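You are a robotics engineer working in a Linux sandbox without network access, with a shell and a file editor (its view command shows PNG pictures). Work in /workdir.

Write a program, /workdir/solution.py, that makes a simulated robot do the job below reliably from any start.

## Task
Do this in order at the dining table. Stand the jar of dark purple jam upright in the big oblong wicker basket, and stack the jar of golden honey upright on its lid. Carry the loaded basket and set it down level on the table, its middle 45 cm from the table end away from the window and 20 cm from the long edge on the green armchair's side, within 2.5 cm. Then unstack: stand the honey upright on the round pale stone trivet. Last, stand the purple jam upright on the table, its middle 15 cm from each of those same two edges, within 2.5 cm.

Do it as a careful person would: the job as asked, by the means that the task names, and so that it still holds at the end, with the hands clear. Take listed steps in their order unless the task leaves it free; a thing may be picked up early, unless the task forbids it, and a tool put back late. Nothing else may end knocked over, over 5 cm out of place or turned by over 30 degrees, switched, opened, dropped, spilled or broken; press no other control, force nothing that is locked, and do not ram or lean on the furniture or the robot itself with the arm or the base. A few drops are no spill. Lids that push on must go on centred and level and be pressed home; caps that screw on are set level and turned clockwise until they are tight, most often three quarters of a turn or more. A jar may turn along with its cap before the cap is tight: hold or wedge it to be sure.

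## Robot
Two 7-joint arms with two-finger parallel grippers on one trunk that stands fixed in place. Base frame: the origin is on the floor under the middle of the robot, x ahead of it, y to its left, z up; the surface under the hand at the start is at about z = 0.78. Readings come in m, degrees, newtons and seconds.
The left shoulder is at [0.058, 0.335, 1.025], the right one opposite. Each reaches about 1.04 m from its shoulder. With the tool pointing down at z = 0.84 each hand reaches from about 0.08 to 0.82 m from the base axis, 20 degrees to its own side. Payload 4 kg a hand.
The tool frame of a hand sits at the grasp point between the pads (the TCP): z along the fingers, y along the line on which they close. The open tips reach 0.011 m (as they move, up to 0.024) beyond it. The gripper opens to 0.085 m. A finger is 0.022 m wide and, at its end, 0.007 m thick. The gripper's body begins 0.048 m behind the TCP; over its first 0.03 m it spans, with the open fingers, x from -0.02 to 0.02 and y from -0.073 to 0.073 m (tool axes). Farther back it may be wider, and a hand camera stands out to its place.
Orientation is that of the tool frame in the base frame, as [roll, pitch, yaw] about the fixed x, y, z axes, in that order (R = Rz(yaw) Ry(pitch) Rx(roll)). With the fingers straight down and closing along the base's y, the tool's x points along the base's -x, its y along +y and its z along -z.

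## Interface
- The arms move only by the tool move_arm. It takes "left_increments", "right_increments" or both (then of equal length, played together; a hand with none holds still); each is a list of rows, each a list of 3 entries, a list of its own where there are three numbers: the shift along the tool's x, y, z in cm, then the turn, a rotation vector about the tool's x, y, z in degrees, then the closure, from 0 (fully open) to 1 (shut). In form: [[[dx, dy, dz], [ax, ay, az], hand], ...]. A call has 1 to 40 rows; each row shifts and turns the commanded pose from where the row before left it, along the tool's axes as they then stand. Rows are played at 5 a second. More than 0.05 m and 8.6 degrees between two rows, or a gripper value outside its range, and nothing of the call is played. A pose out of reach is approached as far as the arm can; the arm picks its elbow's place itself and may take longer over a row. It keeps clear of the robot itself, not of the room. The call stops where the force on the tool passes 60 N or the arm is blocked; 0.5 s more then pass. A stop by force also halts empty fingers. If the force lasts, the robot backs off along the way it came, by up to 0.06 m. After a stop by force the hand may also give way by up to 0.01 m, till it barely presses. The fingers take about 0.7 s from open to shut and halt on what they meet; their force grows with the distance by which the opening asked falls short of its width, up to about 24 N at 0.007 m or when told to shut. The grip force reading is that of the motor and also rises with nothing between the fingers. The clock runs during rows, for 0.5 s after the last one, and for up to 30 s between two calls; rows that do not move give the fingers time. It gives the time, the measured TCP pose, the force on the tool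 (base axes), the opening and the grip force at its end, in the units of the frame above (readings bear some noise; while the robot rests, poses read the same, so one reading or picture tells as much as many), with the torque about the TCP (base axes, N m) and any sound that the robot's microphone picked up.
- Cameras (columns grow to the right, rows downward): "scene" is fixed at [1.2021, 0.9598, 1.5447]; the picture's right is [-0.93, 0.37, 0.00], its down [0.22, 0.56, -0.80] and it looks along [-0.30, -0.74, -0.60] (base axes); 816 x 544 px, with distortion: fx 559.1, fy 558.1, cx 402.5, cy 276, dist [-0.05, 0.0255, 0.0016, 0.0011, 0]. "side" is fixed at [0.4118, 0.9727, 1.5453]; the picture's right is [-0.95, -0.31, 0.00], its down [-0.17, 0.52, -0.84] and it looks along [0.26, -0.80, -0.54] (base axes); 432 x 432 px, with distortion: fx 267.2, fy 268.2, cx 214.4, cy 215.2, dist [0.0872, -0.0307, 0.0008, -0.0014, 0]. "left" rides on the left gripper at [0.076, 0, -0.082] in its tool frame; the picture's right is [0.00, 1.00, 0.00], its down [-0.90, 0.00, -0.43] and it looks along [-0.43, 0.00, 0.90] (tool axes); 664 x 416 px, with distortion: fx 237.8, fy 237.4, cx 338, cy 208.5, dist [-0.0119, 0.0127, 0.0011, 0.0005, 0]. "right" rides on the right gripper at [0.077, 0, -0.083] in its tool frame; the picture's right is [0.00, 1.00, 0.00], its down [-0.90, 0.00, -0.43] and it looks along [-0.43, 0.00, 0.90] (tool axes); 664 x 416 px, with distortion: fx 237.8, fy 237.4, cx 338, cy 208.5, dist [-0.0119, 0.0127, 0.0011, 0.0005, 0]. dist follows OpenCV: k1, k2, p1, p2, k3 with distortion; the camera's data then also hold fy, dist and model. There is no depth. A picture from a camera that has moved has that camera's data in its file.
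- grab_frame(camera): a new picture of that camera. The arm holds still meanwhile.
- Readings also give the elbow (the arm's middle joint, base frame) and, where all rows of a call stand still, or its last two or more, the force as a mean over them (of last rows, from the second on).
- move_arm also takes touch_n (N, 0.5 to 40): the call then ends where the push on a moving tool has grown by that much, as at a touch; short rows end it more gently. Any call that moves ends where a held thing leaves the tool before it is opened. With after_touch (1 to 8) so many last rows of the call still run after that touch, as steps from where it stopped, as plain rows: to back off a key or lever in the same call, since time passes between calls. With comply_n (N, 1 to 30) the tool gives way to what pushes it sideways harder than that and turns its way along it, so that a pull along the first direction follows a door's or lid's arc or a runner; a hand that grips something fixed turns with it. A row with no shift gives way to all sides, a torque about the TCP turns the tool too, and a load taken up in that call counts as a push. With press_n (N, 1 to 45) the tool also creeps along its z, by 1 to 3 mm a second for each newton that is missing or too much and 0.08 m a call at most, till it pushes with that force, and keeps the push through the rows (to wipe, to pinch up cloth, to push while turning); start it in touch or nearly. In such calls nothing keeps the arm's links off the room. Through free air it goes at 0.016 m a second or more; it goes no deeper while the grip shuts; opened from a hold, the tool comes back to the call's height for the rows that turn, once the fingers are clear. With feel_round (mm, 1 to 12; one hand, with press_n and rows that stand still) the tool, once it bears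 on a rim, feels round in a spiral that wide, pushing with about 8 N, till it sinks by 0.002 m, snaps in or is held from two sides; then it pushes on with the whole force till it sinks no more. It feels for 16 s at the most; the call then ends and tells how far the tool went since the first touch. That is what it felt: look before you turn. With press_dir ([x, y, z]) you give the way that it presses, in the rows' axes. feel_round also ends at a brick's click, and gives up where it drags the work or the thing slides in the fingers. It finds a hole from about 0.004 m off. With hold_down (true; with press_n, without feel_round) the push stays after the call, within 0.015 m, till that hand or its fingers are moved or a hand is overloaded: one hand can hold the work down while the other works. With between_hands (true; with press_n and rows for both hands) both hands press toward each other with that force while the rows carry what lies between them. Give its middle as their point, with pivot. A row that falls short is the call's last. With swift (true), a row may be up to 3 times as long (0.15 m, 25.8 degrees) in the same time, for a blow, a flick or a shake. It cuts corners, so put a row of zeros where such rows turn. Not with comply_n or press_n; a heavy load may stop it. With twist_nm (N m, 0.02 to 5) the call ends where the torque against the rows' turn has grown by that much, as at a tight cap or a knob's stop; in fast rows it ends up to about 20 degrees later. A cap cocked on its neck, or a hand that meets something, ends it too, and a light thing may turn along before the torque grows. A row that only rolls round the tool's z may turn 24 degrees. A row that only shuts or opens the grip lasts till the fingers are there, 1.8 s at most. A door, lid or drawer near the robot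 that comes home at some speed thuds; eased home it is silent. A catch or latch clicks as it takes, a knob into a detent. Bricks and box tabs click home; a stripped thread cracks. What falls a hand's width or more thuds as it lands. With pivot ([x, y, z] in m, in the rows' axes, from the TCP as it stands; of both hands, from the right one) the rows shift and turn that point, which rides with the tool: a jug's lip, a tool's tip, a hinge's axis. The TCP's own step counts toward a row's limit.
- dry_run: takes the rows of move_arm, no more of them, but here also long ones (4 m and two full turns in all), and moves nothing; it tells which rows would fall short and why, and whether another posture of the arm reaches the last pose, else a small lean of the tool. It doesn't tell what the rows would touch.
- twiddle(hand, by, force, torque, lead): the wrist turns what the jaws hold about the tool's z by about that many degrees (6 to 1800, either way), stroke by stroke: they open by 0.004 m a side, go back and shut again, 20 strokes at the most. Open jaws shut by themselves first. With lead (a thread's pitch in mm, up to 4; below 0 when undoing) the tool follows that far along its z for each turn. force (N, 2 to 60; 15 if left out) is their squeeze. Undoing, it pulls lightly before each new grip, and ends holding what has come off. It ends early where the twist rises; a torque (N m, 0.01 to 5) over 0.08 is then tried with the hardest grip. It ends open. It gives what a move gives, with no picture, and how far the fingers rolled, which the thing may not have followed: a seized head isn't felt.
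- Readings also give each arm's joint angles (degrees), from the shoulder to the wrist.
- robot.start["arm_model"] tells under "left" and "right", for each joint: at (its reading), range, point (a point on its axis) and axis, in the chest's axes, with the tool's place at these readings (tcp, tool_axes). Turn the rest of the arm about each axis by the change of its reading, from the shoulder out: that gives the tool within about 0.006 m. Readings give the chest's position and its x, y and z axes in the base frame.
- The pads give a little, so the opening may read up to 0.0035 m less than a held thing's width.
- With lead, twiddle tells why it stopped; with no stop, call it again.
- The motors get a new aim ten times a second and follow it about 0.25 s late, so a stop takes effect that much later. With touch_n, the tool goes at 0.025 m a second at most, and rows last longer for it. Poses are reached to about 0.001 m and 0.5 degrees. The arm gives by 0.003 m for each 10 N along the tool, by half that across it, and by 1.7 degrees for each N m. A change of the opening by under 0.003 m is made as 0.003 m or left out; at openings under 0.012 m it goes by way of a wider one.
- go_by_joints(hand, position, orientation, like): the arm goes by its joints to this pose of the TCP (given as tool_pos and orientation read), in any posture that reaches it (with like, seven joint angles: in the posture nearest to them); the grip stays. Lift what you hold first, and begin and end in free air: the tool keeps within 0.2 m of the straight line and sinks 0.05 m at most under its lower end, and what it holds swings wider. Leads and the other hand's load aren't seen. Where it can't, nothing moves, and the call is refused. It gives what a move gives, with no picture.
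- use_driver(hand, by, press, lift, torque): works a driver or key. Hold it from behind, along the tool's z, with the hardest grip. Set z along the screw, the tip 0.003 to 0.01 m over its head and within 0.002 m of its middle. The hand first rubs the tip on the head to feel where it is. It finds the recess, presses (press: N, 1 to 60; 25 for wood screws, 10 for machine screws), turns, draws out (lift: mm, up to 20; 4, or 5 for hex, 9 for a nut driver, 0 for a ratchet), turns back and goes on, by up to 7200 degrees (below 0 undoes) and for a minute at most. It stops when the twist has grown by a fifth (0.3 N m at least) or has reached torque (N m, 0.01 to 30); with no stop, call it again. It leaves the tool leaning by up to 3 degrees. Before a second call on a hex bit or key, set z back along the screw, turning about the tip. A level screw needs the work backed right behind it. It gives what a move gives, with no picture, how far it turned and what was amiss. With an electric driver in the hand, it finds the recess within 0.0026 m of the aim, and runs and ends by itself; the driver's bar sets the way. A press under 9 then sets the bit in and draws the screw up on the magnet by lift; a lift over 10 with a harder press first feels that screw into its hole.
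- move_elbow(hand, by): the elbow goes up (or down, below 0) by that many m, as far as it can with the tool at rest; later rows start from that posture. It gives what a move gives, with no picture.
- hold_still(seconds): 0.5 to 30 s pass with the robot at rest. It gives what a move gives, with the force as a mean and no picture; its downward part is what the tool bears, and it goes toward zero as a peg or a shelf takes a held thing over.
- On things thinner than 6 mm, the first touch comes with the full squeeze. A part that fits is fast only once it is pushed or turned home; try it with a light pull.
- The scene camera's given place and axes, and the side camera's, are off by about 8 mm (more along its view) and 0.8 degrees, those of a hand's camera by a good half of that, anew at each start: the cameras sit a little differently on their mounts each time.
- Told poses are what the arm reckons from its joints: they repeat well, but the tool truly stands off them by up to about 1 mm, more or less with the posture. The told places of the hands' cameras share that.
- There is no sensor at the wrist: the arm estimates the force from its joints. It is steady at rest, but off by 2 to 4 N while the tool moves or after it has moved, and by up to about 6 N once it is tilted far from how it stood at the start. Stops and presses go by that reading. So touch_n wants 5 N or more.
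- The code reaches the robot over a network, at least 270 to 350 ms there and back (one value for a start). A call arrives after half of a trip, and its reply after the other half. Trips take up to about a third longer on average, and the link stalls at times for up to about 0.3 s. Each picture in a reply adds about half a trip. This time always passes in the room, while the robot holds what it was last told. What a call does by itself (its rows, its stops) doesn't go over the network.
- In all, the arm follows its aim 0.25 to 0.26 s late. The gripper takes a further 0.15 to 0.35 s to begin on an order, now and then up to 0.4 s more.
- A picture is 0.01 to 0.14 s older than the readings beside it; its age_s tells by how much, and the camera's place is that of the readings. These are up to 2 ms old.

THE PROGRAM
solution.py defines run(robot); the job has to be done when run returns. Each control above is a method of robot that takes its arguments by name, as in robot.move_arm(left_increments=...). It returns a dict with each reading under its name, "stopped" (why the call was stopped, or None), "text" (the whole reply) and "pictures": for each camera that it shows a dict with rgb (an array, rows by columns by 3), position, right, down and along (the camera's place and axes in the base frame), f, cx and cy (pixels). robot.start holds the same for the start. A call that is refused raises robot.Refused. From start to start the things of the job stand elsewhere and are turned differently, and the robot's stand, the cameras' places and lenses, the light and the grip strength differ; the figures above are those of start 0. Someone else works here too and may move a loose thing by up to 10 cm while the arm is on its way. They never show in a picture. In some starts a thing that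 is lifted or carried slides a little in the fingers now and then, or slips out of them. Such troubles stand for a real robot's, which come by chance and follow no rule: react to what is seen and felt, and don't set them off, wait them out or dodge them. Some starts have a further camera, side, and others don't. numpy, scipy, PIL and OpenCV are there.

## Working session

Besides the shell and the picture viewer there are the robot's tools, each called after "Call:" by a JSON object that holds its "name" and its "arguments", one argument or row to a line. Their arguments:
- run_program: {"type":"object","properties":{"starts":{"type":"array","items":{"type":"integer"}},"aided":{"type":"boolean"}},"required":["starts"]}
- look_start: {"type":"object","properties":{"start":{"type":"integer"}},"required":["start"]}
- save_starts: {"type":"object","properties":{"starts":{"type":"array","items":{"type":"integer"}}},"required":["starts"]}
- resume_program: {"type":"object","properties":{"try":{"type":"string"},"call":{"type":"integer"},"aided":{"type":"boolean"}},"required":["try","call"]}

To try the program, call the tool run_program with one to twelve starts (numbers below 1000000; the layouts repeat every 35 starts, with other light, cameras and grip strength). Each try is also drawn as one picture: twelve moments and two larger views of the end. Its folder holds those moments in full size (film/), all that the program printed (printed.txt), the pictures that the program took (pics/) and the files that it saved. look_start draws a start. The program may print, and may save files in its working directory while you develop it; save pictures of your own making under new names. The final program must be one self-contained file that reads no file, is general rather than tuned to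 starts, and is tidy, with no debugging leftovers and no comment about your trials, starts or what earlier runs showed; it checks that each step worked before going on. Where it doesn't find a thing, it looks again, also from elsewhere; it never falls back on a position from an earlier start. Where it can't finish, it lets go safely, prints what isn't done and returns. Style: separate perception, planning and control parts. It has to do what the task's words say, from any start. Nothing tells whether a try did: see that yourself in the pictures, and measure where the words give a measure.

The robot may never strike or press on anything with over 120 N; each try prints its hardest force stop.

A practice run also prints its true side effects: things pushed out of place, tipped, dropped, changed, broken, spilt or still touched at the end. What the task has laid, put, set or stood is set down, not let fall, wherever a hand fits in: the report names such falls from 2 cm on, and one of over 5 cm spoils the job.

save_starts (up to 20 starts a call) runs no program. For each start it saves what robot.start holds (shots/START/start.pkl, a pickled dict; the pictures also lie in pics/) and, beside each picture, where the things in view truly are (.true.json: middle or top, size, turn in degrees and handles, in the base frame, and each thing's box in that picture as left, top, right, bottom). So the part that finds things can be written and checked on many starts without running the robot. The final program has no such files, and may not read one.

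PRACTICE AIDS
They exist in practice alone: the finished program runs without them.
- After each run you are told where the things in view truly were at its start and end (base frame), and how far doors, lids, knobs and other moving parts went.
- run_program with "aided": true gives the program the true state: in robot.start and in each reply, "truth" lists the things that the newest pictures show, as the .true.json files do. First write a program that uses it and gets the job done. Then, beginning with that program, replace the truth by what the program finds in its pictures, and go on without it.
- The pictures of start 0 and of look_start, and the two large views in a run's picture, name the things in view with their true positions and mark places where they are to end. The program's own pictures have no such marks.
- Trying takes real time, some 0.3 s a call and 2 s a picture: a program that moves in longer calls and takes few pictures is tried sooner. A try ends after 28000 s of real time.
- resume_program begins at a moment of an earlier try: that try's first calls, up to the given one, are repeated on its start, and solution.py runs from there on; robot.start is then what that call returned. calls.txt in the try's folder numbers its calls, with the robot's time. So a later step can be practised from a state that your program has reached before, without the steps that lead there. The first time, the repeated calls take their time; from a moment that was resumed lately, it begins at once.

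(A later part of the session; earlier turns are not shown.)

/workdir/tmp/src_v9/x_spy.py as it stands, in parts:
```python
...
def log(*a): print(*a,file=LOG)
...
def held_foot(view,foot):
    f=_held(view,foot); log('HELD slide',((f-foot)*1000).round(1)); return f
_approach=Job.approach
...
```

Call:
{"name": "run_program", "arguments": {
  "starts": [45,51,54,55,36,37,38,39,43,44,46,47],
  "aided": true
}}

```text
start 45: the program ran to its end; ended at 393 s after 159 calls; force stops 0; side effects: none; picture: runs/010_start45/film.png
truly, at the start (base frame, m): jar of plum jam middle [0.467, 0.202, 0.827], turned 2.0 degrees; wicker basket top [0.384, -0.092, 0.788], turned 180.0 degrees; jar of honey middle [0.731, 0.299, 0.827], turned -147.0 degrees; wicker basket middle [0.384, -0.092, 0.845], turned 180.0 degrees; dining table top [0.85, 0.18, 0.78], turned 180.0 degrees; round trivet middle [0.81, 0.071, 0.79], turned -132.0 degrees; remote control middle [0.4, -0.34, 0.789], turned -90.0 degrees; remote control power key middle [0.47, -0.34, 0.801], slid to -0.0 (shut 0.0, open 0.003)
truly, at the end (base frame, m): jar of plum jam middle [0.33, 0.211, 0.827], turned 14.0 degrees; wicker basket top [0.624, 0.167, 0.788], turned -120.0 degrees; jar of honey middle [0.796, 0.077, 0.846], turned -145.0 degrees; wicker basket middle [0.624, 0.167, 0.845], turned -120.0 degrees; dining table top [0.85, 0.18, 0.78], turned 180.0 degrees; round trivet middle [0.81, 0.071, 0.79], turned -132.0 degrees; remote control power key middle [0.47, -0.34, 0.801], slid to -0.0 (shut 0.0, open 0.003); remote control middle [0.4, -0.34, 0.789], turned -90.0 degrees
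truly, parts that move: remote control power key slides from 0 (shut) to 3 (open) mm: -0 at the start, -0 to -0 on the way, -0 at the end
The job is done.
real time 759 cpu 33 robot time 391.2

start 51: the program ran to its end; ended at 409 s after 163 calls; force stops 0; side effects: none; picture: runs/010_start51/film.png
truly, at the start (base frame, m): jar of plum jam middle [0.348, 0.058, 0.827], turned -51.0 degrees; wicker basket top [0.573, -0.128, 0.788], turned 180.0 degrees; jar of honey middle [0.618, 0.164, 0.827], turned 47.0 degrees; wicker basket middle [0.573, -0.128, 0.845], turned 180.0 degrees; dining table top [0.85, 0.18, 0.78], turned 180.0 degrees; round trivet middle [0.902, 0.042, 0.79], turned -127.0 degrees
truly, at the end (base frame, m): jar of plum jam middle [0.326, 0.208, 0.827], turned -56.0 degrees; wicker basket top [0.63, 0.16, 0.788], turned -158.0 degrees; jar of honey middle [0.871, 0.029, 0.846], turned 42.0 degrees; wicker basket middle [0.63, 0.16, 0.845], turned -158.0 degrees; dining table top [0.85, 0.18, 0.78], turned 180.0 degrees; round trivet middle [0.902, 0.042, 0.79], turned -127.0 degrees; remote control power key middle [0.47, -0.34, 0.801], slid to -0.0 (shut 0.0, open 0.003); remote control middle [0.4, -0.34, 0.789], turned -90.0 degrees
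truly, parts that move: remote control power key slides from 0 (shut) to 3 (open) mm: -0 at the start, -0 to -0 on the way, -0 at the end
re-approach jam
The job is done.
real time 824 cpu 39 robot time 407.3

start 54: the program ran to its end; ended at 408 s after 168 calls; force stops 0; side effects: none; picture: runs/010_start54/film.png
truly, at the start (base frame, m): jar of plum jam middle [0.397, 0.192, 0.827], turned 77.0 degrees; wicker basket top [0.369, -0.02, 0.788], turned 180.0 degrees; jar of honey middle [0.645, 0.156, 0.827], turned -64.0 degrees; wicker basket middle [0.369, -0.02, 0.845], turned 180.0 degrees; dining table top [0.85, 0.18, 0.78], turned 180.0 degrees; round trivet middle [0.845, 0.168, 0.79], turned -156.0 degrees; remote control middle [0.4, -0.34, 0.789], turned -90.0 degrees; remote control power key middle [0.47, -0.34, 0.801], slid to -0.0 (shut 0.0, open 0.003)
truly, at the end (base frame, m): jar of plum jam middle [0.33, 0.208, 0.827], turned 140.0 degrees; wicker basket top [0.625, 0.16, 0.788], turned -98.0 degrees; jar of honey middle [0.829, 0.171, 0.846], turned -4.0 degrees; wicker basket middle [0.625, 0.16, 0.845], turned -98.0 degrees; dining table top [0.85, 0.18, 0.78], turned 180.0 degrees; round trivet middle [0.845, 0.168, 0.79], turned -156.0 degrees; remote control power key middle [0.47, -0.34, 0.801], slid to -0.0 (shut 0.0, open 0.003); remote control middle [0.4, -0.34, 0.789], turned -90.0 degrees
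truly, parts that move: remote control power key slides from 0 (shut) to 3 (open) mm: -0 at the start, -0 to -0 on the way, -0 at the end
re-approach honey
The job is done.
real time 795 cpu 35 robot time 406.9

start 55: the program ran to its end; ended at 365 s after 155 calls; force stops 0; side effects: none; picture: runs/010_start55/film.png
truly, at the start (base frame, m): jar of plum jam middle [0.705, 0.069, 0.827], turned 171.0 degrees; wicker basket top [0.388, -0.109, 0.788], turned 180.0 degrees; jar of honey middle [0.69, 0.224, 0.827], turned -5.0 degrees; wicker basket middle [0.388, -0.109, 0.845], turned 180.0 degrees; dining table top [0.9, 0.13, 0.78], turned 180.0 degrees; round trivet middle [0.874, 0.049, 0.79], turned -10.0 degrees; remote control power key middle [0.52, -0.39, 0.801], slid to -0.0 (shut 0.0, open 0.003); remote control middle [0.45, -0.39, 0.789], turned -90.0 degrees
truly, at the end (base frame, m): jar of plum jam middle [0.381, 0.157, 0.827], turned -143.0 degrees; wicker basket top [0.674, 0.115, 0.788], turned -113.0 degrees; jar of honey middle [0.862, 0.055, 0.846], turned 9.0 degrees; wicker basket middle [0.674, 0.115, 0.845], turned -113.0 degrees; dining table top [0.9, 0.13, 0.78], turned 180.0 degrees; round trivet middle [0.874, 0.049, 0.79], turned -10.0 degrees; remote control power key middle [0.52, -0.39, 0.801], slid to -0.0 (shut 0.0, open 0.003); remote control middle [0.45, -0.39, 0.789], turned -90.0 degrees
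truly, parts that move: remote control power key slides from 0 (shut) to 3 (open) mm: -0 at the start, -0 to -0 on the way, -0 at the end
The job is done.
real time 726 cpu 31 robot time 363.6

start 36: the program ran to its end; ended at 380 s after 155 calls; force stops 0; side effects: none; picture: runs/010_start36/film.png
truly, at the start (base frame, m): jar of plum jam middle [0.449, 0.116, 0.827], turned 85.0 degrees; wicker basket top [0.582, -0.216, 0.788], turned 180.0 degrees; jar of honey middle [0.795, 0.064, 0.827], turned 85.0 degrees; wicker basket middle [0.582, -0.216, 0.845], turned 180.0 degrees; dining table top [0.85, 0.13, 0.78], turned 180.0 degrees; round trivet middle [0.9, -0.1, 0.79], turned 180.0 degrees; remote control power key middle [0.47, -0.39, 0.801], slid to -0.0 (shut 0.0, open 0.003); remote control middle [0.4, -0.39, 0.789], turned -90.0 degrees
truly, at the end (base frame, m): jar of plum jam middle [0.327, 0.158, 0.827], turned 63.0 degrees; wicker basket top [0.63, 0.109, 0.788], turned 180.0 degrees; jar of honey middle [0.881, -0.104, 0.846], turned 51.0 degrees; wicker basket middle [0.63, 0.109, 0.845], turned 180.0 degrees; dining table top [0.85, 0.13, 0.78], turned 180.0 degrees; round trivet middle [0.9, -0.1, 0.79], turned 180.0 degrees; remote control power key middle [0.47, -0.39, 0.801], slid to -0.0 (shut 0.0, open 0.003); remote control middle [0.4, -0.39, 0.789], turned -90.0 degrees
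truly, parts that move: remote control power key slides from 0 (shut) to 3 (open) mm: -0 at the start, -0 to -0 on the way, -0 at the end
The job is done.
real time 766 cpu 34 robot time 378.8

start 37: the program ran to its end; ended at 372 s after 162 calls; force stops 0; side effects: none; picture: runs/010_start37/film.png
truly, at the start (base frame, m): jar of plum jam middle [0.582, 0.211, 0.827], turned -45.0 degrees; wicker basket top [0.595, -0.116, 0.788], turned 180.0 degrees; jar of honey middle [0.459, 0.076, 0.827], turned 108.0 degrees; wicker basket middle [0.595, -0.116, 0.845], turned 180.0 degrees; dining table top [0.85, 0.18, 0.78], turned 180.0 degrees; round trivet middle [0.904, 0.031, 0.79], turned 169.0 degrees; remote control power key middle [0.47, -0.34, 0.801], slid to -0.0 (shut 0.0, open 0.003); remote control middle [0.4, -0.34, 0.789], turned -90.0 degrees
truly, at the end (base frame, m): jar of plum jam middle [0.329, 0.211, 0.827], turned -66.0 degrees; wicker basket top [0.63, 0.16, 0.788], turned -158.0 degrees; jar of honey middle [0.876, 0.018, 0.846], turned 150.0 degrees; wicker basket middle [0.63, 0.16, 0.845], turned -158.0 degrees; dining table top [0.85, 0.18, 0.78], turned 180.0 degrees; round trivet middle [0.904, 0.031, 0.79], turned 169.0 degrees; remote control power key middle [0.47, -0.34, 0.801], slid to -0.0 (shut 0.0, open 0.003); remote control middle [0.4, -0.34, 0.789], turned -90.0 degrees
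truly, parts that move: remote control power key slides from 0 (shut) to 3 (open) mm: -0 at the start, -0 to -0 on the way, -0 at the end
re-approach jam
The job is done.
real time 747 cpu 40 robot time 371.3

start 38: the program ran to its end; ended at 382 s after 156 calls; force stops 0; side effects: none; picture: runs/010_start38/film.png
truly, at the start (base frame, m): jar of plum jam middle [0.322, 0.163, 0.827], turned 33.0 degrees; wicker basket top [0.421, -0.242, 0.788], turned -180.0 degrees; jar of honey middle [0.663, 0.049, 0.827], turned 20.0 degrees; wicker basket middle [0.421, -0.242, 0.845], turned -180.0 degrees; dining table top [0.85, 0.08, 0.78], turned -180.0 degrees; round trivet middle [0.867, 0.071, 0.79], turned 27.0 degrees; remote control power key middle [0.47, -0.44, 0.801], slid to -0.0 (shut 0.0, open 0.003); remote control middle [0.4, -0.44, 0.789], turned -90.0 degrees
truly, at the end (base frame, m): jar of plum jam middle [0.332, 0.109, 0.827], turned -78.0 degrees; wicker basket top [0.631, 0.056, 0.788], turned 113.0 degrees; jar of honey middle [0.861, 0.087, 0.846], turned -93.0 degrees; wicker basket middle [0.631, 0.056, 0.845], turned 113.0 degrees; dining table top [0.85, 0.08, 0.78], turned -180.0 degrees; round trivet middle [0.867, 0.071, 0.79], turned 27.0 degrees; remote control power key middle [0.47, -0.44, 0.801], slid to -0.0 (shut 0.0, open 0.003); remote control middle [0.4, -0.44, 0.789], turned -90.0 degrees
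truly, parts that move: remote control power key slides from 0 (shut) to 3 (open) mm: -0 at the start, -0 to -0 on the way, -0 at the end
The job is done.
real time 764 cpu 33 robot time 381.1

start 39: the program ran to its end; ended at 398 s after 164 calls; force stops 0; side effects: none; picture: runs/010_start39/film.png
truly, at the start (base frame, m): jar of plum jam middle [0.313, 0.234, 0.827], turned -34.0 degrees; wicker basket top [0.358, -0.041, 0.788], turned 180.0 degrees; jar of honey middle [0.571, 0.273, 0.827], turned 87.0 degrees; wicker basket middle [0.358, -0.041, 0.845], turned 180.0 degrees; dining table top [0.85, 0.18, 0.78], turned 180.0 degrees; round trivet middle [0.839, 0.078, 0.79], turned -124.0 degrees; remote control power key middle [0.47, -0.34, 0.801], slid to -0.0 (shut 0.0, open 0.003); remote control middle [0.4, -0.34, 0.789], turned -90.0 degrees
truly, at the end (base frame, m): jar of plum jam middle [0.328, 0.208, 0.827], turned -22.0 degrees; wicker basket top [0.63, 0.168, 0.788], turned -127.0 degrees; jar of honey middle [0.84, 0.077, 0.846], turned 102.0 degrees; wicker basket middle [0.63, 0.168, 0.845], turned -127.0 degrees; dining table top [0.85, 0.18, 0.78], turned 180.0 degrees; round trivet middle [0.839, 0.078, 0.79], turned -124.0 degrees; remote control power key middle [0.47, -0.34, 0.801], slid to -0.0 (shut 0.0, open 0.003); remote control middle [0.4, -0.34, 0.789], turned -90.0 degrees
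truly, parts that move: remote control power key slides from 0 (shut) to 3 (open) mm: -0 at the start, -0 to -0 on the way, -0 at the end
re-approach honey
The job is done.
real time 777 cpu 35 robot time 396.8

start 43: the program ran to its end; ended at 369 s after 157 calls; force stops 0; side effects: none; picture: runs/010_start43/film.png
truly, at the start (base frame, m): jar of plum jam middle [0.312, 0.132, 0.827], turned -145.0 degrees; wicker basket top [0.499, -0.145, 0.788], turned 180.0 degrees; jar of honey middle [0.746, 0.252, 0.827], turned 38.0 degrees; wicker basket middle [0.499, -0.145, 0.845], turned 180.0 degrees; dining table top [0.85, 0.18, 0.78], turned 180.0 degrees; round trivet middle [0.824, 0.051, 0.79], turned -50.0 degrees; remote control middle [0.4, -0.34, 0.789], turned -90.0 degrees; remote control power key middle [0.47, -0.34, 0.801], slid to -0.0 (shut 0.0, open 0.003)
truly, at the end (base frame, m): jar of plum jam middle [0.328, 0.21, 0.827], turned -140.0 degrees; wicker basket top [0.628, 0.162, 0.788], turned -136.0 degrees; jar of honey middle [0.822, 0.036, 0.846], turned 42.0 degrees; wicker basket middle [0.628, 0.162, 0.845], turned -136.0 degrees; dining table top [0.85, 0.18, 0.78], turned 180.0 degrees; round trivet middle [0.824, 0.051, 0.79], turned -50.0 degrees; remote control power key middle [0.47, -0.34, 0.801], slid to -0.0 (shut 0.0, open 0.003); remote control middle [0.4, -0.34, 0.789], turned -90.0 degrees
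truly, parts that move: remote control power key slides from 0 (shut) to 3 (open) mm: -0 at the start, -0 to -0 on the way, -0 at the end
The job is done.
real time 731 cpu 34 robot time 368.4

start 44: the program ran to its end; ended at 379 s after 161 calls; force stops 0; side effects: none; picture: runs/010_start44/film.png
truly, at the start (base frame, m): jar of plum jam middle [0.588, 0.318, 0.827], turned -82.0 degrees; wicker basket top [0.513, -0.117, 0.788], turned 180.0 degrees; jar of honey middle [0.528, 0.099, 0.827], turned -81.0 degrees; wicker basket middle [0.513, -0.117, 0.845], turned 180.0 degrees; dining table top [0.85, 0.18, 0.78], turned 180.0 degrees; round trivet middle [0.838, 0.047, 0.79], turned -110.0 degrees; remote control middle [0.4, -0.34, 0.789], turned -90.0 degrees; remote control power key middle [0.47, -0.34, 0.801], slid to -0.0 (shut 0.0, open 0.003)
truly, at the end (base frame, m): jar of plum jam middle [0.328, 0.207, 0.827], turned -90.0 degrees; wicker basket top [0.628, 0.161, 0.788], turned -143.0 degrees; jar of honey middle [0.834, 0.029, 0.846], turned -47.0 degrees; wicker basket middle [0.628, 0.161, 0.845], turned -143.0 degrees; dining table top [0.85, 0.18, 0.78], turned 180.0 degrees; round trivet middle [0.838, 0.047, 0.79], turned -110.0 degrees; remote control power key middle [0.47, -0.34, 0.801], slid to -0.0 (shut 0.0, open 0.003); remote control middle [0.4, -0.34, 0.789], turned -90.0 degrees
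truly, parts that move: remote control power key slides from 0 (shut) to 3 (open) mm: -0 at the start, -0 to -0 on the way, -0 at the end
re-approach jam
The job is done.
real time 743 cpu 35 robot time 378.1

start 46: the program ran to its end; ended at 524 s after 215 calls; force stops 0; side effects: none; picture: runs/010_start46/film.png
truly, at the start (base frame, m): jar of plum jam middle [0.503, 0.225, 0.827], turned -81.0 degrees; wicker basket top [0.426, -0.142, 0.788], turned 180.0 degrees; jar of honey middle [0.481, 0.077, 0.827], turned -6.0 degrees; wicker basket middle [0.426, -0.142, 0.845], turned 180.0 degrees; dining table top [0.85, 0.18, 0.78], turned 180.0 degrees; round trivet middle [0.894, 0.047, 0.79], turned 114.0 degrees; remote control power key middle [0.47, -0.34, 0.801], slid to -0.0 (shut 0.0, open 0.003); remote control middle [0.4, -0.34, 0.789], turned -90.0 degrees
truly, at the end (base frame, m): jar of plum jam middle [0.329, 0.21, 0.827], turned -90.0 degrees; wicker basket top [0.627, 0.157, 0.788], turned -134.0 degrees; jar of honey middle [0.864, 0.04, 0.846], turned 12.0 degrees; wicker basket middle [0.627, 0.157, 0.845], turned -134.0 degrees; dining table top [0.85, 0.18, 0.78], turned 180.0 degrees; round trivet middle [0.894, 0.047, 0.79], turned 114.0 degrees; remote control power key middle [0.47, -0.34, 0.801], slid to -0.0 (shut 0.0, open 0.003); remote control middle [0.4, -0.34, 0.789], turned -90.0 degrees
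truly, parts that move: remote control power key slides from 0 (shut) to 3 (open) mm: -0 at the start, -0 to -0 on the way, -0 at the end
Setback: stopped in row 8 (right hand): the held thing left the tool; the commanded pose is now the measured one
Setback: stopped in row 6 (right hand): the held thing left the tool; the commanded pose is now the measured one
The job is done.
real time 981 cpu 52 robot time 523.1

start 47: the program ran to its end; ended at 358 s after 153 calls; force stops 0; side effects: none; picture: runs/010_start47/film.png
truly, at the start (base frame, m): jar of plum jam middle [0.448, 0.108, 0.827], turned 145.0 degrees; wicker basket top [0.339, -0.132, 0.788], turned 180.0 degrees; jar of honey middle [0.805, 0.19, 0.827], turned 113.0 degrees; wicker basket middle [0.339, -0.132, 0.845], turned 180.0 degrees; dining table top [0.85, 0.18, 0.78], turned 180.0 degrees; round trivet middle [0.798, 0.016, 0.79], turned -178.0 degrees; remote control power key middle [0.47, -0.34, 0.801], slid to -0.0 (shut 0.0, open 0.003); remote control middle [0.4, -0.34, 0.789], turned -90.0 degrees
truly, at the end (base frame, m): jar of plum jam middle [0.33, 0.206, 0.827], turned 153.0 degrees; wicker basket top [0.632, 0.159, 0.788], turned -135.0 degrees; jar of honey middle [0.797, 0.015, 0.846], turned 129.0 degrees; wicker basket middle [0.632, 0.159, 0.845], turned -135.0 degrees; dining table top [0.85, 0.18, 0.78], turned 180.0 degrees; round trivet middle [0.798, 0.016, 0.79], turned -178.0 degrees; remote control power key middle [0.47, -0.34, 0.801], slid to -0.0 (shut 0.0, open 0.003); remote control middle [0.4, -0.34, 0.789], turned -90.0 degrees
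truly, parts that move: remote control power key slides from 0 (shut) to 3 (open) mm: -0 at the start, -0 to -0 on the way, -0 at the end
The job is done.
real time 698 cpu 33 robot time 356.8
```

```bash
cd /workdir; ls runs/010_start46; cat > dev/judge.py <<'E'
"""end errors of aided runs, from the truth lines of the trace"""
import sys,json,glob,os,numpy as np
for d in sys.argv[1:]:
    L=[json.loads(l) for l in open(d+'/log.jsonl')]; t=L[-1]['truth']; c=np.array(L[-1]['corner'])
    J,H,B,T=(np.array(t[k]) for k in('jar of plum jam','jar of honey','wicker basket','round trivet'))
    T0=np.array(next(l['truth']['round trivet'] for l in L if 'round trivet' in l['truth']))
    n=lambda v:round(100*float(np.linalg.norm(v)),1)
    print(os.path.basename(d),'basket',n(B[:2]-c-[.45,-.2]),'tilt',B[4],'jam',n(J[:2]-c-[.15,-.15]),J[2],J[4],'honey off trivet',n(H[:2]-T[:2]),H[2],H[4],'trivet moved',n(T[:2]-T0[:2]))
E
python dev/judge.py runs/010_*; grep -n "left the tool" -B12 -A10 runs/010_start46/trace.txt | cut -c1-260 | grep -v "^.*File\|~~~\|self\." | head -70
```

```text
calls.txt
film
film.png
log.jsonl
pics
printed.txt
solution.py
trace.txt
010_start36 basket 0.1 tilt 0.0 jam 0.4 0.827 0.0 honey off trivet 1.9 0.846 0.0 trivet moved 0.0
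010_start37 basket 0.0 tilt 0.0 jam 0.1 0.827 0.0 honey off trivet 3.1 0.846 0.0 trivet moved 0.0
010_start38 basket 0.4 tilt 0.0 jam 0.2 0.827 0.0 honey off trivet 1.7 0.846 0.0 trivet moved 0.0
010_start39 basket 0.8 tilt 0.0 jam 0.3 0.827 0.0 honey off trivet 0.1 0.846 0.0 trivet moved 0.0
010_start43 basket 0.3 tilt 0.0 jam 0.2 0.827 0.0 honey off trivet 1.5 0.846 0.0 trivet moved 0.0
010_start44 basket 0.2 tilt 0.0 jam 0.4 0.827 0.0 honey off trivet 1.8 0.846 0.0 trivet moved 0.0
010_start45 basket 0.9 tilt 0.0 jam 0.1 0.827 0.0 honey off trivet 1.5 0.846 0.0 trivet moved 0.0
010_start46 basket 0.4 tilt 0.0 jam 0.1 0.827 0.0 honey off trivet 3.1 0.846 0.0 trivet moved 0.0
010_start47 basket 0.2 tilt 0.0 jam 0.4 0.827 0.0 honey off trivet 0.1 0.846 0.0 trivet moved 0.0
010_start51 basket 0.0 tilt 0.0 jam 0.4 0.827 0.0 honey off trivet 3.4 0.846 0.0 trivet moved 0.0
010_start54 basket 0.5 tilt 0.0 jam 0.2 0.827 0.0 honey off trivet 1.6 0.846 0.0 trivet moved 0.0
010_start55 basket 0.8 tilt 0.0 jam 0.3 0.827 0.0 honey off trivet 1.3 0.846 0.0 trivet moved 0.0
205-  #127 302.2 move r n5 t [0.5969, 0.1346, 0.9347] [179.7, -25.0, 41.5] F [2.5, -2.1, 0.1] M [0.11, 0.32, 0.19] g 0.0853 J [40, 43, -1, 69, 1, 43, 0]  
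206-  #128 look right ['approach']
207-REFIND jam [0.6238 0.1587 0.835 ] err [ 0.8 -1.3  0. ]
208-  #129 304.9 move r n6 t12 [0.6067, 0.1435, 0.9076] [179.7, -24.9, 41.5] F [0.8, -1.4, -0.2] M [0.06, 0.32, 0.22] g 0.0853 J [40, 46, -1, 67, 1, 41, 0]  
209-  #130 look right ['approach']
210-REFIND jam [0.6234 0.1588 0.835 ] err [ 0.4 -1.2  0. ]
211-  #131 308.7 move r n11 t12 [0.6246, 0.159, 0.8587] [179.7, -25.0, 41.5] F [2.2, -0.8, -0.4] M [-0.03, 0.32, 0.15] g 0.0853 J [40, 53, -1, 64, 1, 39, 0]  
212-  #132 look right ['approach']
213-REFIND jam [0.623  0.1587 0.835 ] err [ 0.  -1.3  0. ]
214-  #133 310.6 move r n2 t12 [0.6227, 0.1583, 0.8575] [179.7, -25.0, 41.5] F [2.9, -0.8, 0.4] M [-0.08, 0.47, 0.16] g 0.0853 J [40, 53, -1, 64, 1, 38, 0]  
215-  #134 312.7 move r n2 t [0.6224, 0.1587, 0.858] [179.7, -25.0, 41.5] F [2.6, -0.7, 1.1] M [-0.05, 0.46, 0.12] g 0.0668 J [40, 53, -1, 64, 1, 38, 0]  
216-      T jam [0.624, 0.16, 0.835, -83.0, 0]
217:  #135 315.4 move r n8 t [0.6223, 0.1587, 1.0023] [179.9, -25.2, 41.4] F [2.1, -0.2, -2.4] M [0.0, 0.38, 0.1] g 0.0023 J [40, 46, -1, 51, 1, 58, 0] stopped in row 8 (right hand): the held thing left the tool; the commanded pose is now the ['heard: thud']
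218-      T jam [0.622, 0.151, 0.835, -89.0, 0]
219-      T basket [0.626, 0.157, 0.845, -134.0, 0]
220-SETBACK Traceback (most recent call last):
228-    raise Setback(stopped)
229:<run_path>.Setback: stopped in row 8 (right hand): the held thing left the tool; the commanded pose is now the measured one
230-
231-  #137 319.2 move r n2 t [0.6224, 0.1587, 1.0023] [179.9, -25.3, 41.4] F [1.4, -0.9, 0.5] M [-0.01, 0.28, 0.19] g 0.0496 J [40, 46, -1, 51, 1, 58, 0]  
232-  #138 320.6 move l n3 t [0.3999, 0.5797, 1.1804] [180.0, -34.9, -60.1] F [0.6, 1.4, -1.3] M [-0.32, 0.02, -0.23] g 0.0853 J [-72, 24, -23, 63, -24, 105, 105]  
233-  #138 320.6 move r n3 t [0.6221, 0.1581, 1.0802] [179.9, -25.3, 41.4] F [2.5, -1.5, 0.5] M [0.06, 0.49, 0.23] g 0.0496 J [40, 46, -1, 37, 1, 72, 0]  
234-  #139 322.5 move l n2 t [0.3999, 0.5797, 1.1804] [180.0, -34.9, -60.1] F [0.4, 1.5, -1.2] M [-0.33, 0.0, -0.21] g 0.0853 J [-72, 24, -23, 63, -24, 105, 105]  
235-  #139 322.5 move r n2 t [0.6222, 0.1581, 1.0798] [179.9, -25.3, 41.4] F [2.1, -1.0, 0.2] M [-0.08, 0.39, 0.16] g 0.0853 J [40, 46, -1, 37, 1, 72, 0]  
236-  #140 328.5 go_b r n0 t [0.4499, -0.3339, 1.1936] [-179.9, -24.8, 90.0] F [2.1, -0.3, -0.9] M [-0.07, 0.29, 0.26] g 0.0853 J [-31, 15, -17, 68, -20, 103, 100]  
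237-  #141 331.7 go_b l n0 t [0.3001, 0.3941, 1.1434] [179.8, -24.9, -89.8] F [1.1, 3.2, 0.3] M [-0.47, 0.11, -0.12] g 0.0853 J [-30, -1, 9, 95, -19, 102, 128]  
238-  #142 look left ['survey']
239-  #143 look right ['survey']
--
255-  #157 377.6 move r n5 t [0.5951, 0.1268, 0.9348] [-179.9, -25.0, 41.1] F [4.1, -1.9, 0.5] M [0.02, 0.74, 0.32] g 0.0853 J [40, 42, 0, 70, -1, 42, 1]  
256-  #158 look right ['approach']
257-REFIND jam [0.6219 0.1497 0.835 ] err [-0.1 -1.3  0. ]
258-  #159 380.3 move r n6 t12 [0.6043, 0.1346, 0.9078] [-179.9, -25.0, 41.1] F [4.1, -0.7, -1.1] M [0.21, 0.68, 0.2] g 0.0853 J [40, 45, 0, 69, -1, 40, 1]  
259-  #160 look right ['approach']
260-REFIND jam [0.6216 0.1496 0.835 ] err [-0.4 -1.4  0. ]
261-  #161 384.0 move r n11 t12 [0.6222, 0.1495, 0.8575] [-179.9, -24.9, 41.1] F [2.1, -0.8, 1.6] M [-0.05, 0.54, 0.33] g 0.0853 J [40, 52, 0, 66, -1, 37, 1]  
262-  #162 look right ['approach']
263-REFIND jam [0.6212 0.1495 0.835 ] err [-0.8 -1.5  0. ]
264-  #163 385.9 move r n2 t12 [0.621, 0.1498, 0.8588] [-179.9, -25.0, 41.1] F [2.0, -2.6, -1.9] M [0.29, 0.4, 0.27] g 0.0853 J [40, 52, 0, 66, -1, 37, 1]  
265-  #164 388.2 move r n2 t [0.6209, 0.1502, 0.859] [-179.9, -25.0, 40.8] F [3.9, -0.8, 1.5] M [0.19, 0.79, 0.27] g 0.0655 J [40, 52, 0, 66, -1, 37, 1]  
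266-      T jam [0.622, 0.151, 0.835, -90.0, 0]
267:  #165 390.3 move r n8 t [0.6206, 0.1499, 0.9613] [179.9, -25.0, 40.8] F [2.8, -1.5, 0.4] M [0.09, 0.63, 0.28] g 0.0 J [40, 46, 0, 58, 0, 51, 1] stopped in row 6 (right hand): the held thing left the tool; the commanded pose is now the 
268-      T jam [0.626, 0.156, 0.835, -92.0, 0]
269-SETBACK Traceback (most recent call last):
277-    raise Setback(stopped)
278:<run_path>.Setback: stopped in row 6 (right hand): the held thing left the tool; the commanded pose is now the measured one
279-
280-  #167 394.1 move r n2 t [0.6207, 0.1498, 0.9614] [179.9, -24.9, 40.8] F [2.8, -1.6, 0.2] M [0.12, 0.62, 0.28] g 0.0496 J [40, 46, 0, 58, 0, 51, 1]  
281-  #168 395.9 move l n5 t [0.4002, 0.5798, 1.18] [-179.9, -34.9, -60.0] F [1.1, 2.5, -0.1] M [-0.4, 0.28, -0.33] g 0.0853 J [-72, 24, -24, 63, -24, 105, 105]  
282-  #168 395.9 move r n5 t [0.6204, 0.1501, 1.0802] [179.9, -24.9, 40.8] F [2.9, -0.8, 0.5] M [0.04, 0.66, 0.05] g 0.0496 J [40, 45, 0, 39, 0, 72, 0]  
283-  #169 397.6 move l n2 t [0.4001, 0.5799, 1.18] [-179.9, -34.9, -60.0] F [1.1, 2.4, -0.3] M [-0.39, 0.29, -0.34] g 0.0853 J [-72, 24, -24, 63, -24, 105, 105]  
284-  #169 397.6 move r n2 t [0.6203, 0.1496, 1.0799] [179.9, -24.9, 40.8] F [2.7, -1.3, -1.3] M [0.15, 0.52, 0.09] g 0.0853 J [40, 44, 0, 39, 0, 72, 0]  
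285-  #170 403.6 go_b r n0 t [0.4502, -0.3343, 1.1937] [179.9, -25.0, 89.9] F [2.6, -1.1, -1.3] M [0.11, 0.47, 0.06] g 0.0853 J [-32, 15, -18, 68, -20, 103, 100]  
286-  #171 406.9 go_b l n0 t [0.2997, 0.3942, 1.1443] [-179.7, -25.0, -89.8] F [1.0, 1.3, -0.7] M [-0.22, 0.16, -0.24] g 0.0853 J [-28, -1, 11, 95, -20, 102, 128]  
287-  #172 look left ['survey']
288-  #173 look right ['survey']
```

View /workdir/runs/010_start46/film.png

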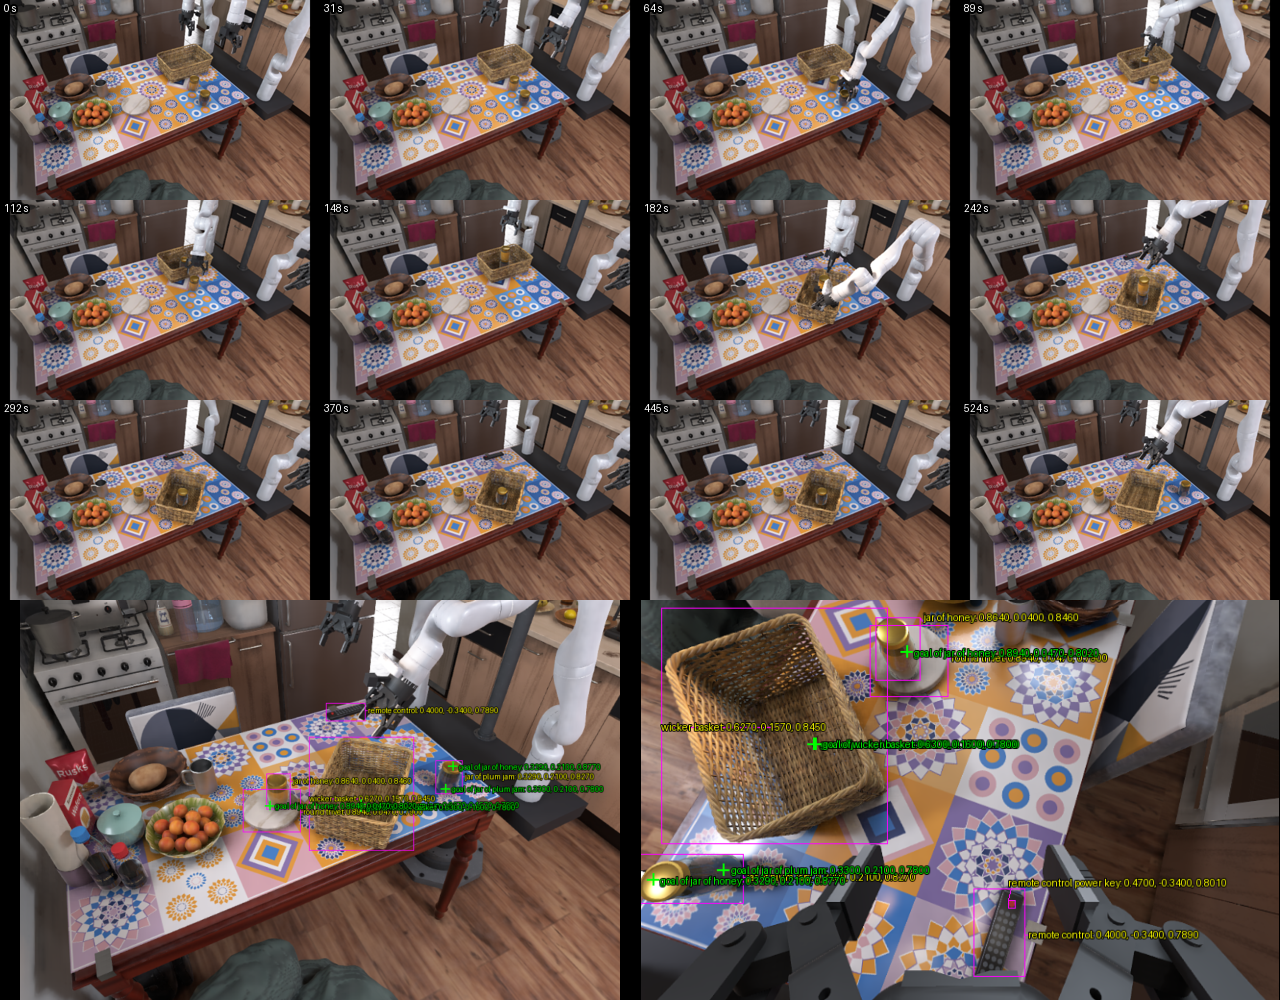

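```bash
cd /workdir; for d in runs/009_* runs/010_*; do echo -n "$(basename $d): "; grep -h "HELD" $d/trace.txt | sed 's/HELD slide//' | tr -s ' ' | tr '\n' ' '; echo; done; echo; for d in runs/009_* runs/010_*; do echo -n "$(basename $d): "; grep -h " n2 t \[" $d/trace.txt | grep -o " [lr] n2\| g 0.0[67][0-9]*" | tr -d '\n' | grep -o "[lr] n2 g 0.0[67][0-9]*" | sed 's/ n2 g//' | tr '\n' ' '; echo; done; sed -n 134,137p runs/010_start46/calls.txt | cut -c1-400
```

```text
009_start0:  [-0.1 -0.4 -0.5]  [-0.6 1. -0.1]  [-0. 0.3 -0.7]  [ 1.2 -0.7 -0.5] 
009_start14:  [-0.6 -1. 2.9]  [ 0.3 -0.9 1.7]  [-0.1 -0.8 -0.3]  [ 2.4 -1. 0.4] 
009_start18:  [-0.2 -0.7 -1. ]  [ 1.9 -2.9 2.5]  [ 0.4 -0.4 0.5]  [-0. -0.4 -1.6] 
009_start21:  [-0.2 -1.8 1.3]  [-0.3 0.7 0.5]  [ 0.7 0.4 -0.2]  [ 1.7 -0.1 2.2] 
009_start23:  [-0.8 0.7 -1. ]  [ 0.7 -0.8 2.8]  [-1.8 -2.2 -0.3]  [-0.7 0.6 -0.1] 
009_start5:  [-1.1 -0.7 -2.9]  [-0.1 -1.5 0.4]  [-1.3 -0.4 -0.2]  [ 3. 2.4 -0.8] 
009_start6:  [-0.4 -1. -3.7]  [-0.7 -0.2 0.3]  [-0.1 -1.6 -1.3]  [ 2.7 1. -2.9] 
009_start7:  [ 0.1 -2.1 0.6]  [-0.1 -0.5 -0.7]  [-0.2 -1. 1.2]  [ 1.5 0.4 -1.2] 
010_start36:  [-0.8 -0.7 -2.8]  [ 0.6 -1. -0.2]  [ 1.2 -0.2 -0.5]  [ 1.8 -1. -1.3] 
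010_start37:  [2.6 1.9 6.2]  [3.1 0.4 2.4]  [-1. -0.4 0.1]  [ 0.6 -0.6 1.1] 
010_start38:  [-0.3 -0.6 -2.3]  [-0.3 -2.7 -0.5]  [ 0.2 -1.4 -0.6]  [-1.2 -2. -0.5] 
010_start39:  [ 2. 1. -2.5]  [ 0.2 -0.1 -6. ]  [-0.3 -0.8 1.1]  [ 0.2 -0.2 0.8] 
010_start43:  [ 1.5 0.4 -2.4]  [ 1.9 -1.3 -2.6]  [ 1.7 -0.8 -0.9]  [ 1.4 -1.4 -2.6] 
010_start44:  [-0.8 -3.4 0.9]  [-0.1 -1.5 0.1]  [ 0.3 0.2 -0.6]  [ 0.5 -1. -1.4] 
010_start45:  [0.8 0.7 2.1]  [-0.4 0.4 3.8]  [ 0.6 -0.4 1.9]  [ 0.9 -0.2 1.5] 
010_start46:  [ 0.6 -4.8 -1.7]  [ 1.1 -0.8 -0.4]  [ 1.4 -1.4 -2.6]  [ 1.2 -0.5 0.7] 
010_start47:  [ 0.1 -0.3 0.4]  [-0.3 -1.6 -0.5]  [ 1. 0.4 -1.4]  [-0.1 1. -1.4] 
010_start51:  [-0.2 -1.6 -1.1]  [-0.7 -1.6 -0.6]  [-0.5 -0.8 1.5]  [ 1.8 -0.8 0.2] 
010_start54:  [ 0.8 -0.7 -0.9]  [ 1.3 -2.3 11.2]  [-1.5 -1.4 1.6]  [ 1.2 -0.5 0. ] 
010_start55:  [0.5 0. 0.5]  [-0.2 0.6 0.5]  [-0.1 -0.9 0.1]  [ 0.4 0.5 -0.6] 

009_start0: r 0.0666 r 0.0666 l 0.0672 l 0.0672 r 0.0659 r 0.0659 r 0.0659 r 0.0659 
009_start14: l 0.0669 l 0.0669 l 0.0673 l 0.0673 r 0.0655 r 0.0655 r 0.0663 r 0.0663 
009_start18: r 0.0657 r 0.0657 l 0.0664 l 0.0664 r 0.0664 r 0.0664 r 0.0672 r 0.0672 r 0.0668 
009_start21: l 0.066 l 0.066 l 0.066 l 0.066 l 0.0672 l 0.0672 r 0.0651 r 0.0651 
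009_start23: l 0.0661 l 0.0661 r 0.0661 r 0.0661 l 0.0668 l 0.0668 l 0.0648 l 0.0648 
009_start5: l 0.0665 l 0.066 l 0.0668 l 0.0668 r 0.0655 r 0.0648 r 0.0653 r 0.0648 
009_start6: l 0.0668 l 0.066 l 0.0668 l 0.0668 l 0.0668 l 0.0668 r 0.066 r 0.0648 
009_start7: l 0.0665 l 0.0665 l 0.0649 l 0.0649 r 0.0667 r 0.0667 r 0.0667 r 0.0667 
010_start36: r 0.0668 l 0.0648 r 0.0655 r 0.0655 
010_start37: l 0.0664 l 0.0668 r 0.066 r 0.066 
010_start38: r 0.0668 l 0.0648 l 0.066 r 0.0668 
010_start39: r 0.066 l 0.0672 l 0.0653 l 0.0653 r 0.0672 
010_start43: r 0.0667 r 0.0664 l 0.0647 r 0.0655 r 0.0673 
010_start44: l 0.0669 l 0.0669 l 0.0669 r 0.0663 r 0.0652 
010_start45: l 0.0669 l 0.0669 l 0.0672 l 0.0672 r 0.0672 
010_start46: l 0.0651 r 0.0668 l 0.0659 r 0.0668 r 0.0655 r 0.0651 
010_start47: l 0.0647 l 0.0667 r 0.0657 r 0.066 
010_start51: r 0.0655 r 0.0655 l 0.0672 r 0.0661 r 0.0661 
010_start54: r 0.0661 l 0.0652 l 0.0664 r 0.0668 
010_start55: l 0.0652 l 0.067 l 0.0673 r 0.0673 
134 312.7 s move_arm
135 315.4 s move_arm
136 317.2 s hold_still
137 319.2 s move_arm
```

```bash
cd /workdir; grep -n "PLAN\| g 0.06[0-9]* \|T jam\|HELD" runs/010_start46/trace.txt | cut -c1-230 | tail -48; ls runs/010_start46/pics | tr '\n' ' '
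```

```text
50:  #33 85.9 move l n12 t6 [0.4241, -0.1392, 0.8631] [179.9, -15.1, -52.3] F [0.3, 2.2, -1.9] M [-0.19, 0.1, -0.05] g 0.0649 J [44, 40, -13, 88, 14, 38, -10] stopped in row 7 (left hand): the force on the tool changed by as much 
51:      T jam [0.425, -0.141, 0.837, -128.0, 3]
53:      T jam [0.423, -0.139, 0.835, -129.0, 0]
57:PLAN JarPlan(cost=np.float64(0.008925925925925927), jar='honey', hand='right', pick=array([ 0.4801,  0.0762,  0.85  , 49.4486, 15.    ,  0.    ]), place=array([ 0.4218, -0.1402,  0.952 , 28.3983, 15.    ,  0.    ]))
74:  #50 119.6 move r n2 t [0.4796, 0.0752, 0.85] [180.0, -14.9, 49.3] F [3.0, -0.3, 0.8] M [0.0, 0.46, 0.0] g 0.0668 J [42, 39, -2, 91, 0, 35, 6]  
75:  #51 122.0 move r n8 t [0.4795, 0.075, 1.0052] [180.0, -14.8, 49.2] F [2.2, -1.4, -5.3] M [0.12, 0.36, -0.02] g 0.0668 J [42, 29, -1, 78, -1, 59, 6]  
77:  #52 125.6 move r n14 t [0.3614, -0.1728, 1.0052] [-180.0, -15.1, 28.6] F [0.9, 0.0, -5.5] M [0.01, 0.36, 0.09] g 0.0668 J [32, -3, 5, 120, 0, 48, 1]  
81:HELD slide [ 1.1 -0.8 -0.4]
83:  #54 128.1 move r n4 t [0.4231, -0.14, 1.0039] [-180.0, -15.0, 28.6] F [1.3, -0.5, -4.1] M [-0.06, 0.27, 0.04] g 0.0668 J [32, 6, 5, 110, -1, 48, 3]  
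85:  #55 130.5 move r n8 t12 [0.4218, -0.1388, 0.9646] [179.9, -15.0, 28.6] F [0.8, -2.4, -4.5] M [0.3, 0.2, 0.13] g 0.0668 J [32, 9, 5, 115, -2, 41, 3]  
87:  #56 133.3 move r n13 t6 [0.4224, -0.1398, 0.9522] [-180.0, -15.0, 28.6] F [0.6, -0.5, -2.1] M [0.03, 0.26, -0.05] g 0.0668 J [31, 10, 5, 116, -2, 38, 4] stopped in row 10 (right hand): the force on the tool changed by as much
93:PLAN CarryPlan(cost=np.float64(1.6401317137853977), goal=Placement(xy=array([0.6293, 0.1587]), yaw=np.float64(44.97075347754502)), holds={'left': RimHold(xy=array([0.172, 0.   ]), azimuth=np.float64(-90.0), lean=np.float64(40.0
119:      T jam [0.422, -0.139, 0.835, -129.0, 0]
124:      T jam [0.427, -0.138, 0.857, -128.0, 3]
129:      T jam [0.623, 0.161, 0.844, -83.0, 0]
134:      T jam [0.624, 0.16, 0.835, -83.0, 0]
162:PLAN JarPlan(cost=np.float64(1.181689745154665), jar='honey', hand='left', pick=array([ 0.6221,  0.1599,  0.952 , -2.2452, 45.    ,  0.    ]), place=array([ 0.8618,  0.0389,  0.869 , -4.1501, 45.    ,  0.    ]))
178:  #111 260.2 move l n2 t [0.6211, 0.16, 0.9523] [179.9, -44.9, -1.9] F [1.2, 4.3, 2.1] M [-0.25, 0.2, -0.18] g 0.0659 J [53, 27, 38, 116, 41, -1, -64]  
179:      T jam [0.623, 0.16, 0.835, -83.0, 0]
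181:  #112 261.6 move l n3 t [0.6211, 0.1594, 1.0049] [179.9, -44.8, -1.9] F [-0.6, 0.6, -4.6] M [-0.15, 0.11, -0.11] g 0.0659 J [44, 20, 24, 111, 39, 11, -58]  
183:  #113 264.1 move l n8 t [0.7152, 0.0504, 1.0041] [179.9, -45.1, -4.1] F [0.3, 2.3, -4.2] M [-0.31, 0.16, -0.36] g 0.0659 J [39, 34, 12, 85, 31, 23, -51]  
186:HELD slide [ 1.4 -1.4 -2.6]
188:  #115 268.1 move l n8 t [0.8608, 0.0397, 1.0071] [179.9, -45.1, -4.1] F [-1.2, 0.8, -4.7] M [-0.13, -0.03, -0.05] g 0.0659 J [25, 52, 1, 48, 23, 39, -33]  
190:  #116 273.9 move l n25 t12 [0.8607, 0.0395, 0.8811] [179.9, -45.1, -4.2] F [-0.2, 0.4, -5.6] M [-0.07, 0.05, -0.06] g 0.0649 J [28, 59, 7, 57, 25, 23, -42]  
192:  #117 276.5 move l n11 t6 [0.8609, 0.0406, 0.8715] [179.7, -45.0, -4.0] F [-0.8, 0.6, -0.9] M [-0.26, 0.11, -0.01] g 0.0649 J [28, 60, 8, 58, 25, 22, -42] stopped in row 9 (left hand): the force on the tool changed by as much
198:PLAN JarPlan(cost=np.float64(0.028175444320455538), jar='jam', hand='right', pick=array([ 0.6221,  0.1599,  0.858 , 41.4122, 25.    ,  0.    ]), place=array([ 0.3291,  0.2074,  0.85  , 43.6651, 25.    ,  0.    ]))
215:  #134 312.7 move r n2 t [0.6224, 0.1587, 0.858] [179.7, -25.0, 41.5] F [2.6, -0.7, 1.1] M [-0.05, 0.46, 0.12] g 0.0668 J [40, 53, -1, 64, 1, 38, 0]  
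216:      T jam [0.624, 0.16, 0.835, -83.0, 0]
218:      T jam [0.622, 0.151, 0.835, -89.0, 0]
249:PLAN JarPlan(cost=np.float64(0.028175444320455538), jar='jam', hand='right', pick=array([ 0.6205,  0.1499,  0.858 , 40.9149, 25.    ,  0.    ]), place=array([ 0.3291,  0.2074,  0.85  , 43.6651, 25.    ,  0.    ]))
265:  #164 388.2 move r n2 t [0.6209, 0.1502, 0.859] [-179.9, -25.0, 40.8] F [3.9, -0.8, 1.5] M [0.19, 0.79, 0.27] g 0.0655 J [40, 52, 0, 66, -1, 37, 1]  
266:      T jam [0.622, 0.151, 0.835, -90.0, 0]
268:      T jam [0.626, 0.156, 0.835, -92.0, 0]
298:PLAN JarPlan(cost=np.float64(0.028175444320455538), jar='jam', hand='right', pick=array([ 0.6247,  0.1549,  0.858 , 40.9953, 25.    ,  0.    ]), place=array([ 0.3291,  0.2074,  0.85  , 43.6651, 25.    ,  0.    ]))
313:  #193 461.3 move r n2 t [0.6259, 0.1556, 0.8587] [-179.9, -25.0, 41.1] F [-0.1, -2.3, 1.3] M [0.26, 0.44, 0.24] g 0.0651 J [40, 53, 0, 64, 0, 38, 1]  
315:  #194 463.8 move r n8 t [0.6266, 0.1549, 1.0048] [180.0, -25.0, 41.1] F [2.7, -1.3, -4.6] M [0.08, 0.55, 0.05] g 0.0651 J [40, 46, 0, 50, 0, 59, 1]  
316:      T jam [0.627, 0.155, 0.981, -92.0, 0]
317:  #195 468.4 move r n19 t [0.2601, 0.1413, 1.0042] [-179.9, -24.9, 43.8] F [2.8, -1.0, -6.7] M [0.04, 0.63, 0.35] g 0.0651 J [77, 16, 3, 101, 17, 42, -41]  
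318:      T jam [0.26, 0.142, 0.98, -89.0, 0]
319:      T jam [0.26, 0.142, 0.981, -89.0, 0]
321:HELD slide [ 1.2 -0.5  0.7]
322:  #197 470.9 move r n5 t [0.328, 0.2086, 1.0045] [-179.9, -24.8, 43.7] F [2.7, -0.7, -4.6] M [0.0, 0.3, 0.26] g 0.0651 J [70, 27, 2, 85, 13, 46, -32]  
323:      T jam [0.328, 0.209, 0.981, -89.0, 0]
324:  #198 477.7 move r n29 t12 [0.3278, 0.2084, 0.8607] [-179.9, -24.8, 43.8] F [1.9, -0.8, -3.9] M [0.05, 0.4, 0.24] g 0.0651 J [72, 37, 6, 97, 16, 24, -38]  
325:      T jam [0.328, 0.209, 0.837, -89.0, 0]
326:  #199 480.3 move r n12 t6 [0.3286, 0.2088, 0.8507] [180.0, -24.9, 43.8] F [1.8, -2.4, -3.7] M [0.1, 0.26, 0.25] g 0.0651 J [73, 38, 6, 97, 16, 23, -39] stopped in row 9 (right hand): the force on the tool changed by as much a
327:      T jam [0.329, 0.21, 0.827, -89.0, 0]
329:      T jam [0.329, 0.21, 0.827, -90.0, 0]
000_left.json 000_left.png 000_right.json 000_right.png 000_scene.json 000_scene.png 000_side.json 000_side.png 001_left.json 001_left.png 002_right.json 002_right.png 006_left.json 006_left.png 007_right.json 007_right.png 012_left.json 012_left.png 013_right.json 013_right.png 017_left.json 017_left.png 018_right.json 018_right.png 024_left.json 024_left.png 027_left.json 027_left.png 029_left.json 029_left.png 032_left.json 032_left.png 038_left.json 038_left.png 047_left.json 047_left.png 055_right.json 055_right.png 057_right.json 057_right.png 060_right.json 060_right.png 062_right.json 062_right.png 068_right.json 068_right.png 076_right.json 076_right.png 084_left.json 084_left.png 085_right.json 085_right.png 087_left.json 087_left.png 088_right.json 088_right.png 090_left.json 090_left.png 091_right.json 091_right.png 094_left.json 094_left.png 095_right.json 095_right.png 112_left.json 112_left.png 113_right.json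 113_right.png 117_left.json 117_left.png 118_right.json 118_right.png 121_left.json 121_left.png 122_right.json 122_right.png 128_left.json 128_left.png 130_left.json 130_left.png 132_left.json 132_left.png 135_left.json 135_left.png 140_left.json 140_left.png 147_left.json 147_left.png 154_right.json 154_right.png 156_right.json 156_right.png 158_right.json 158_right.png 161_right.json 161_right.png 172_left.json 172_left.png 173_right.json 173_right.png 177_left.json 177_left.png 178_right.json 178_right.png 181_left.json 181_left.png 182_right.json 182_right.png 188_right.json 188_right.png 190_right.json 190_right.png 192_right.json 192_right.png 194_right.json 194_right.png 205_left.json 205_left.png 206_right.json 206_right.png 210_left.json 210_left.png 211_right.json 211_right.png 214_left.json 214_left.png 215_right.json 215_right.png 221_right.json 221_right.png 223_right.json 223_right.png 225_right.json 225_right.png 227_right.json 227_right.png 232_right.json 232_right.png 238_right.json 238_right.png 243_left.json 243_left.png 244_right.json 244_right.png 247_left.json 247_left.png 248_right.json 248_right.png 252_left.json 252_left.png 253_right.json 253_right.png 
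```

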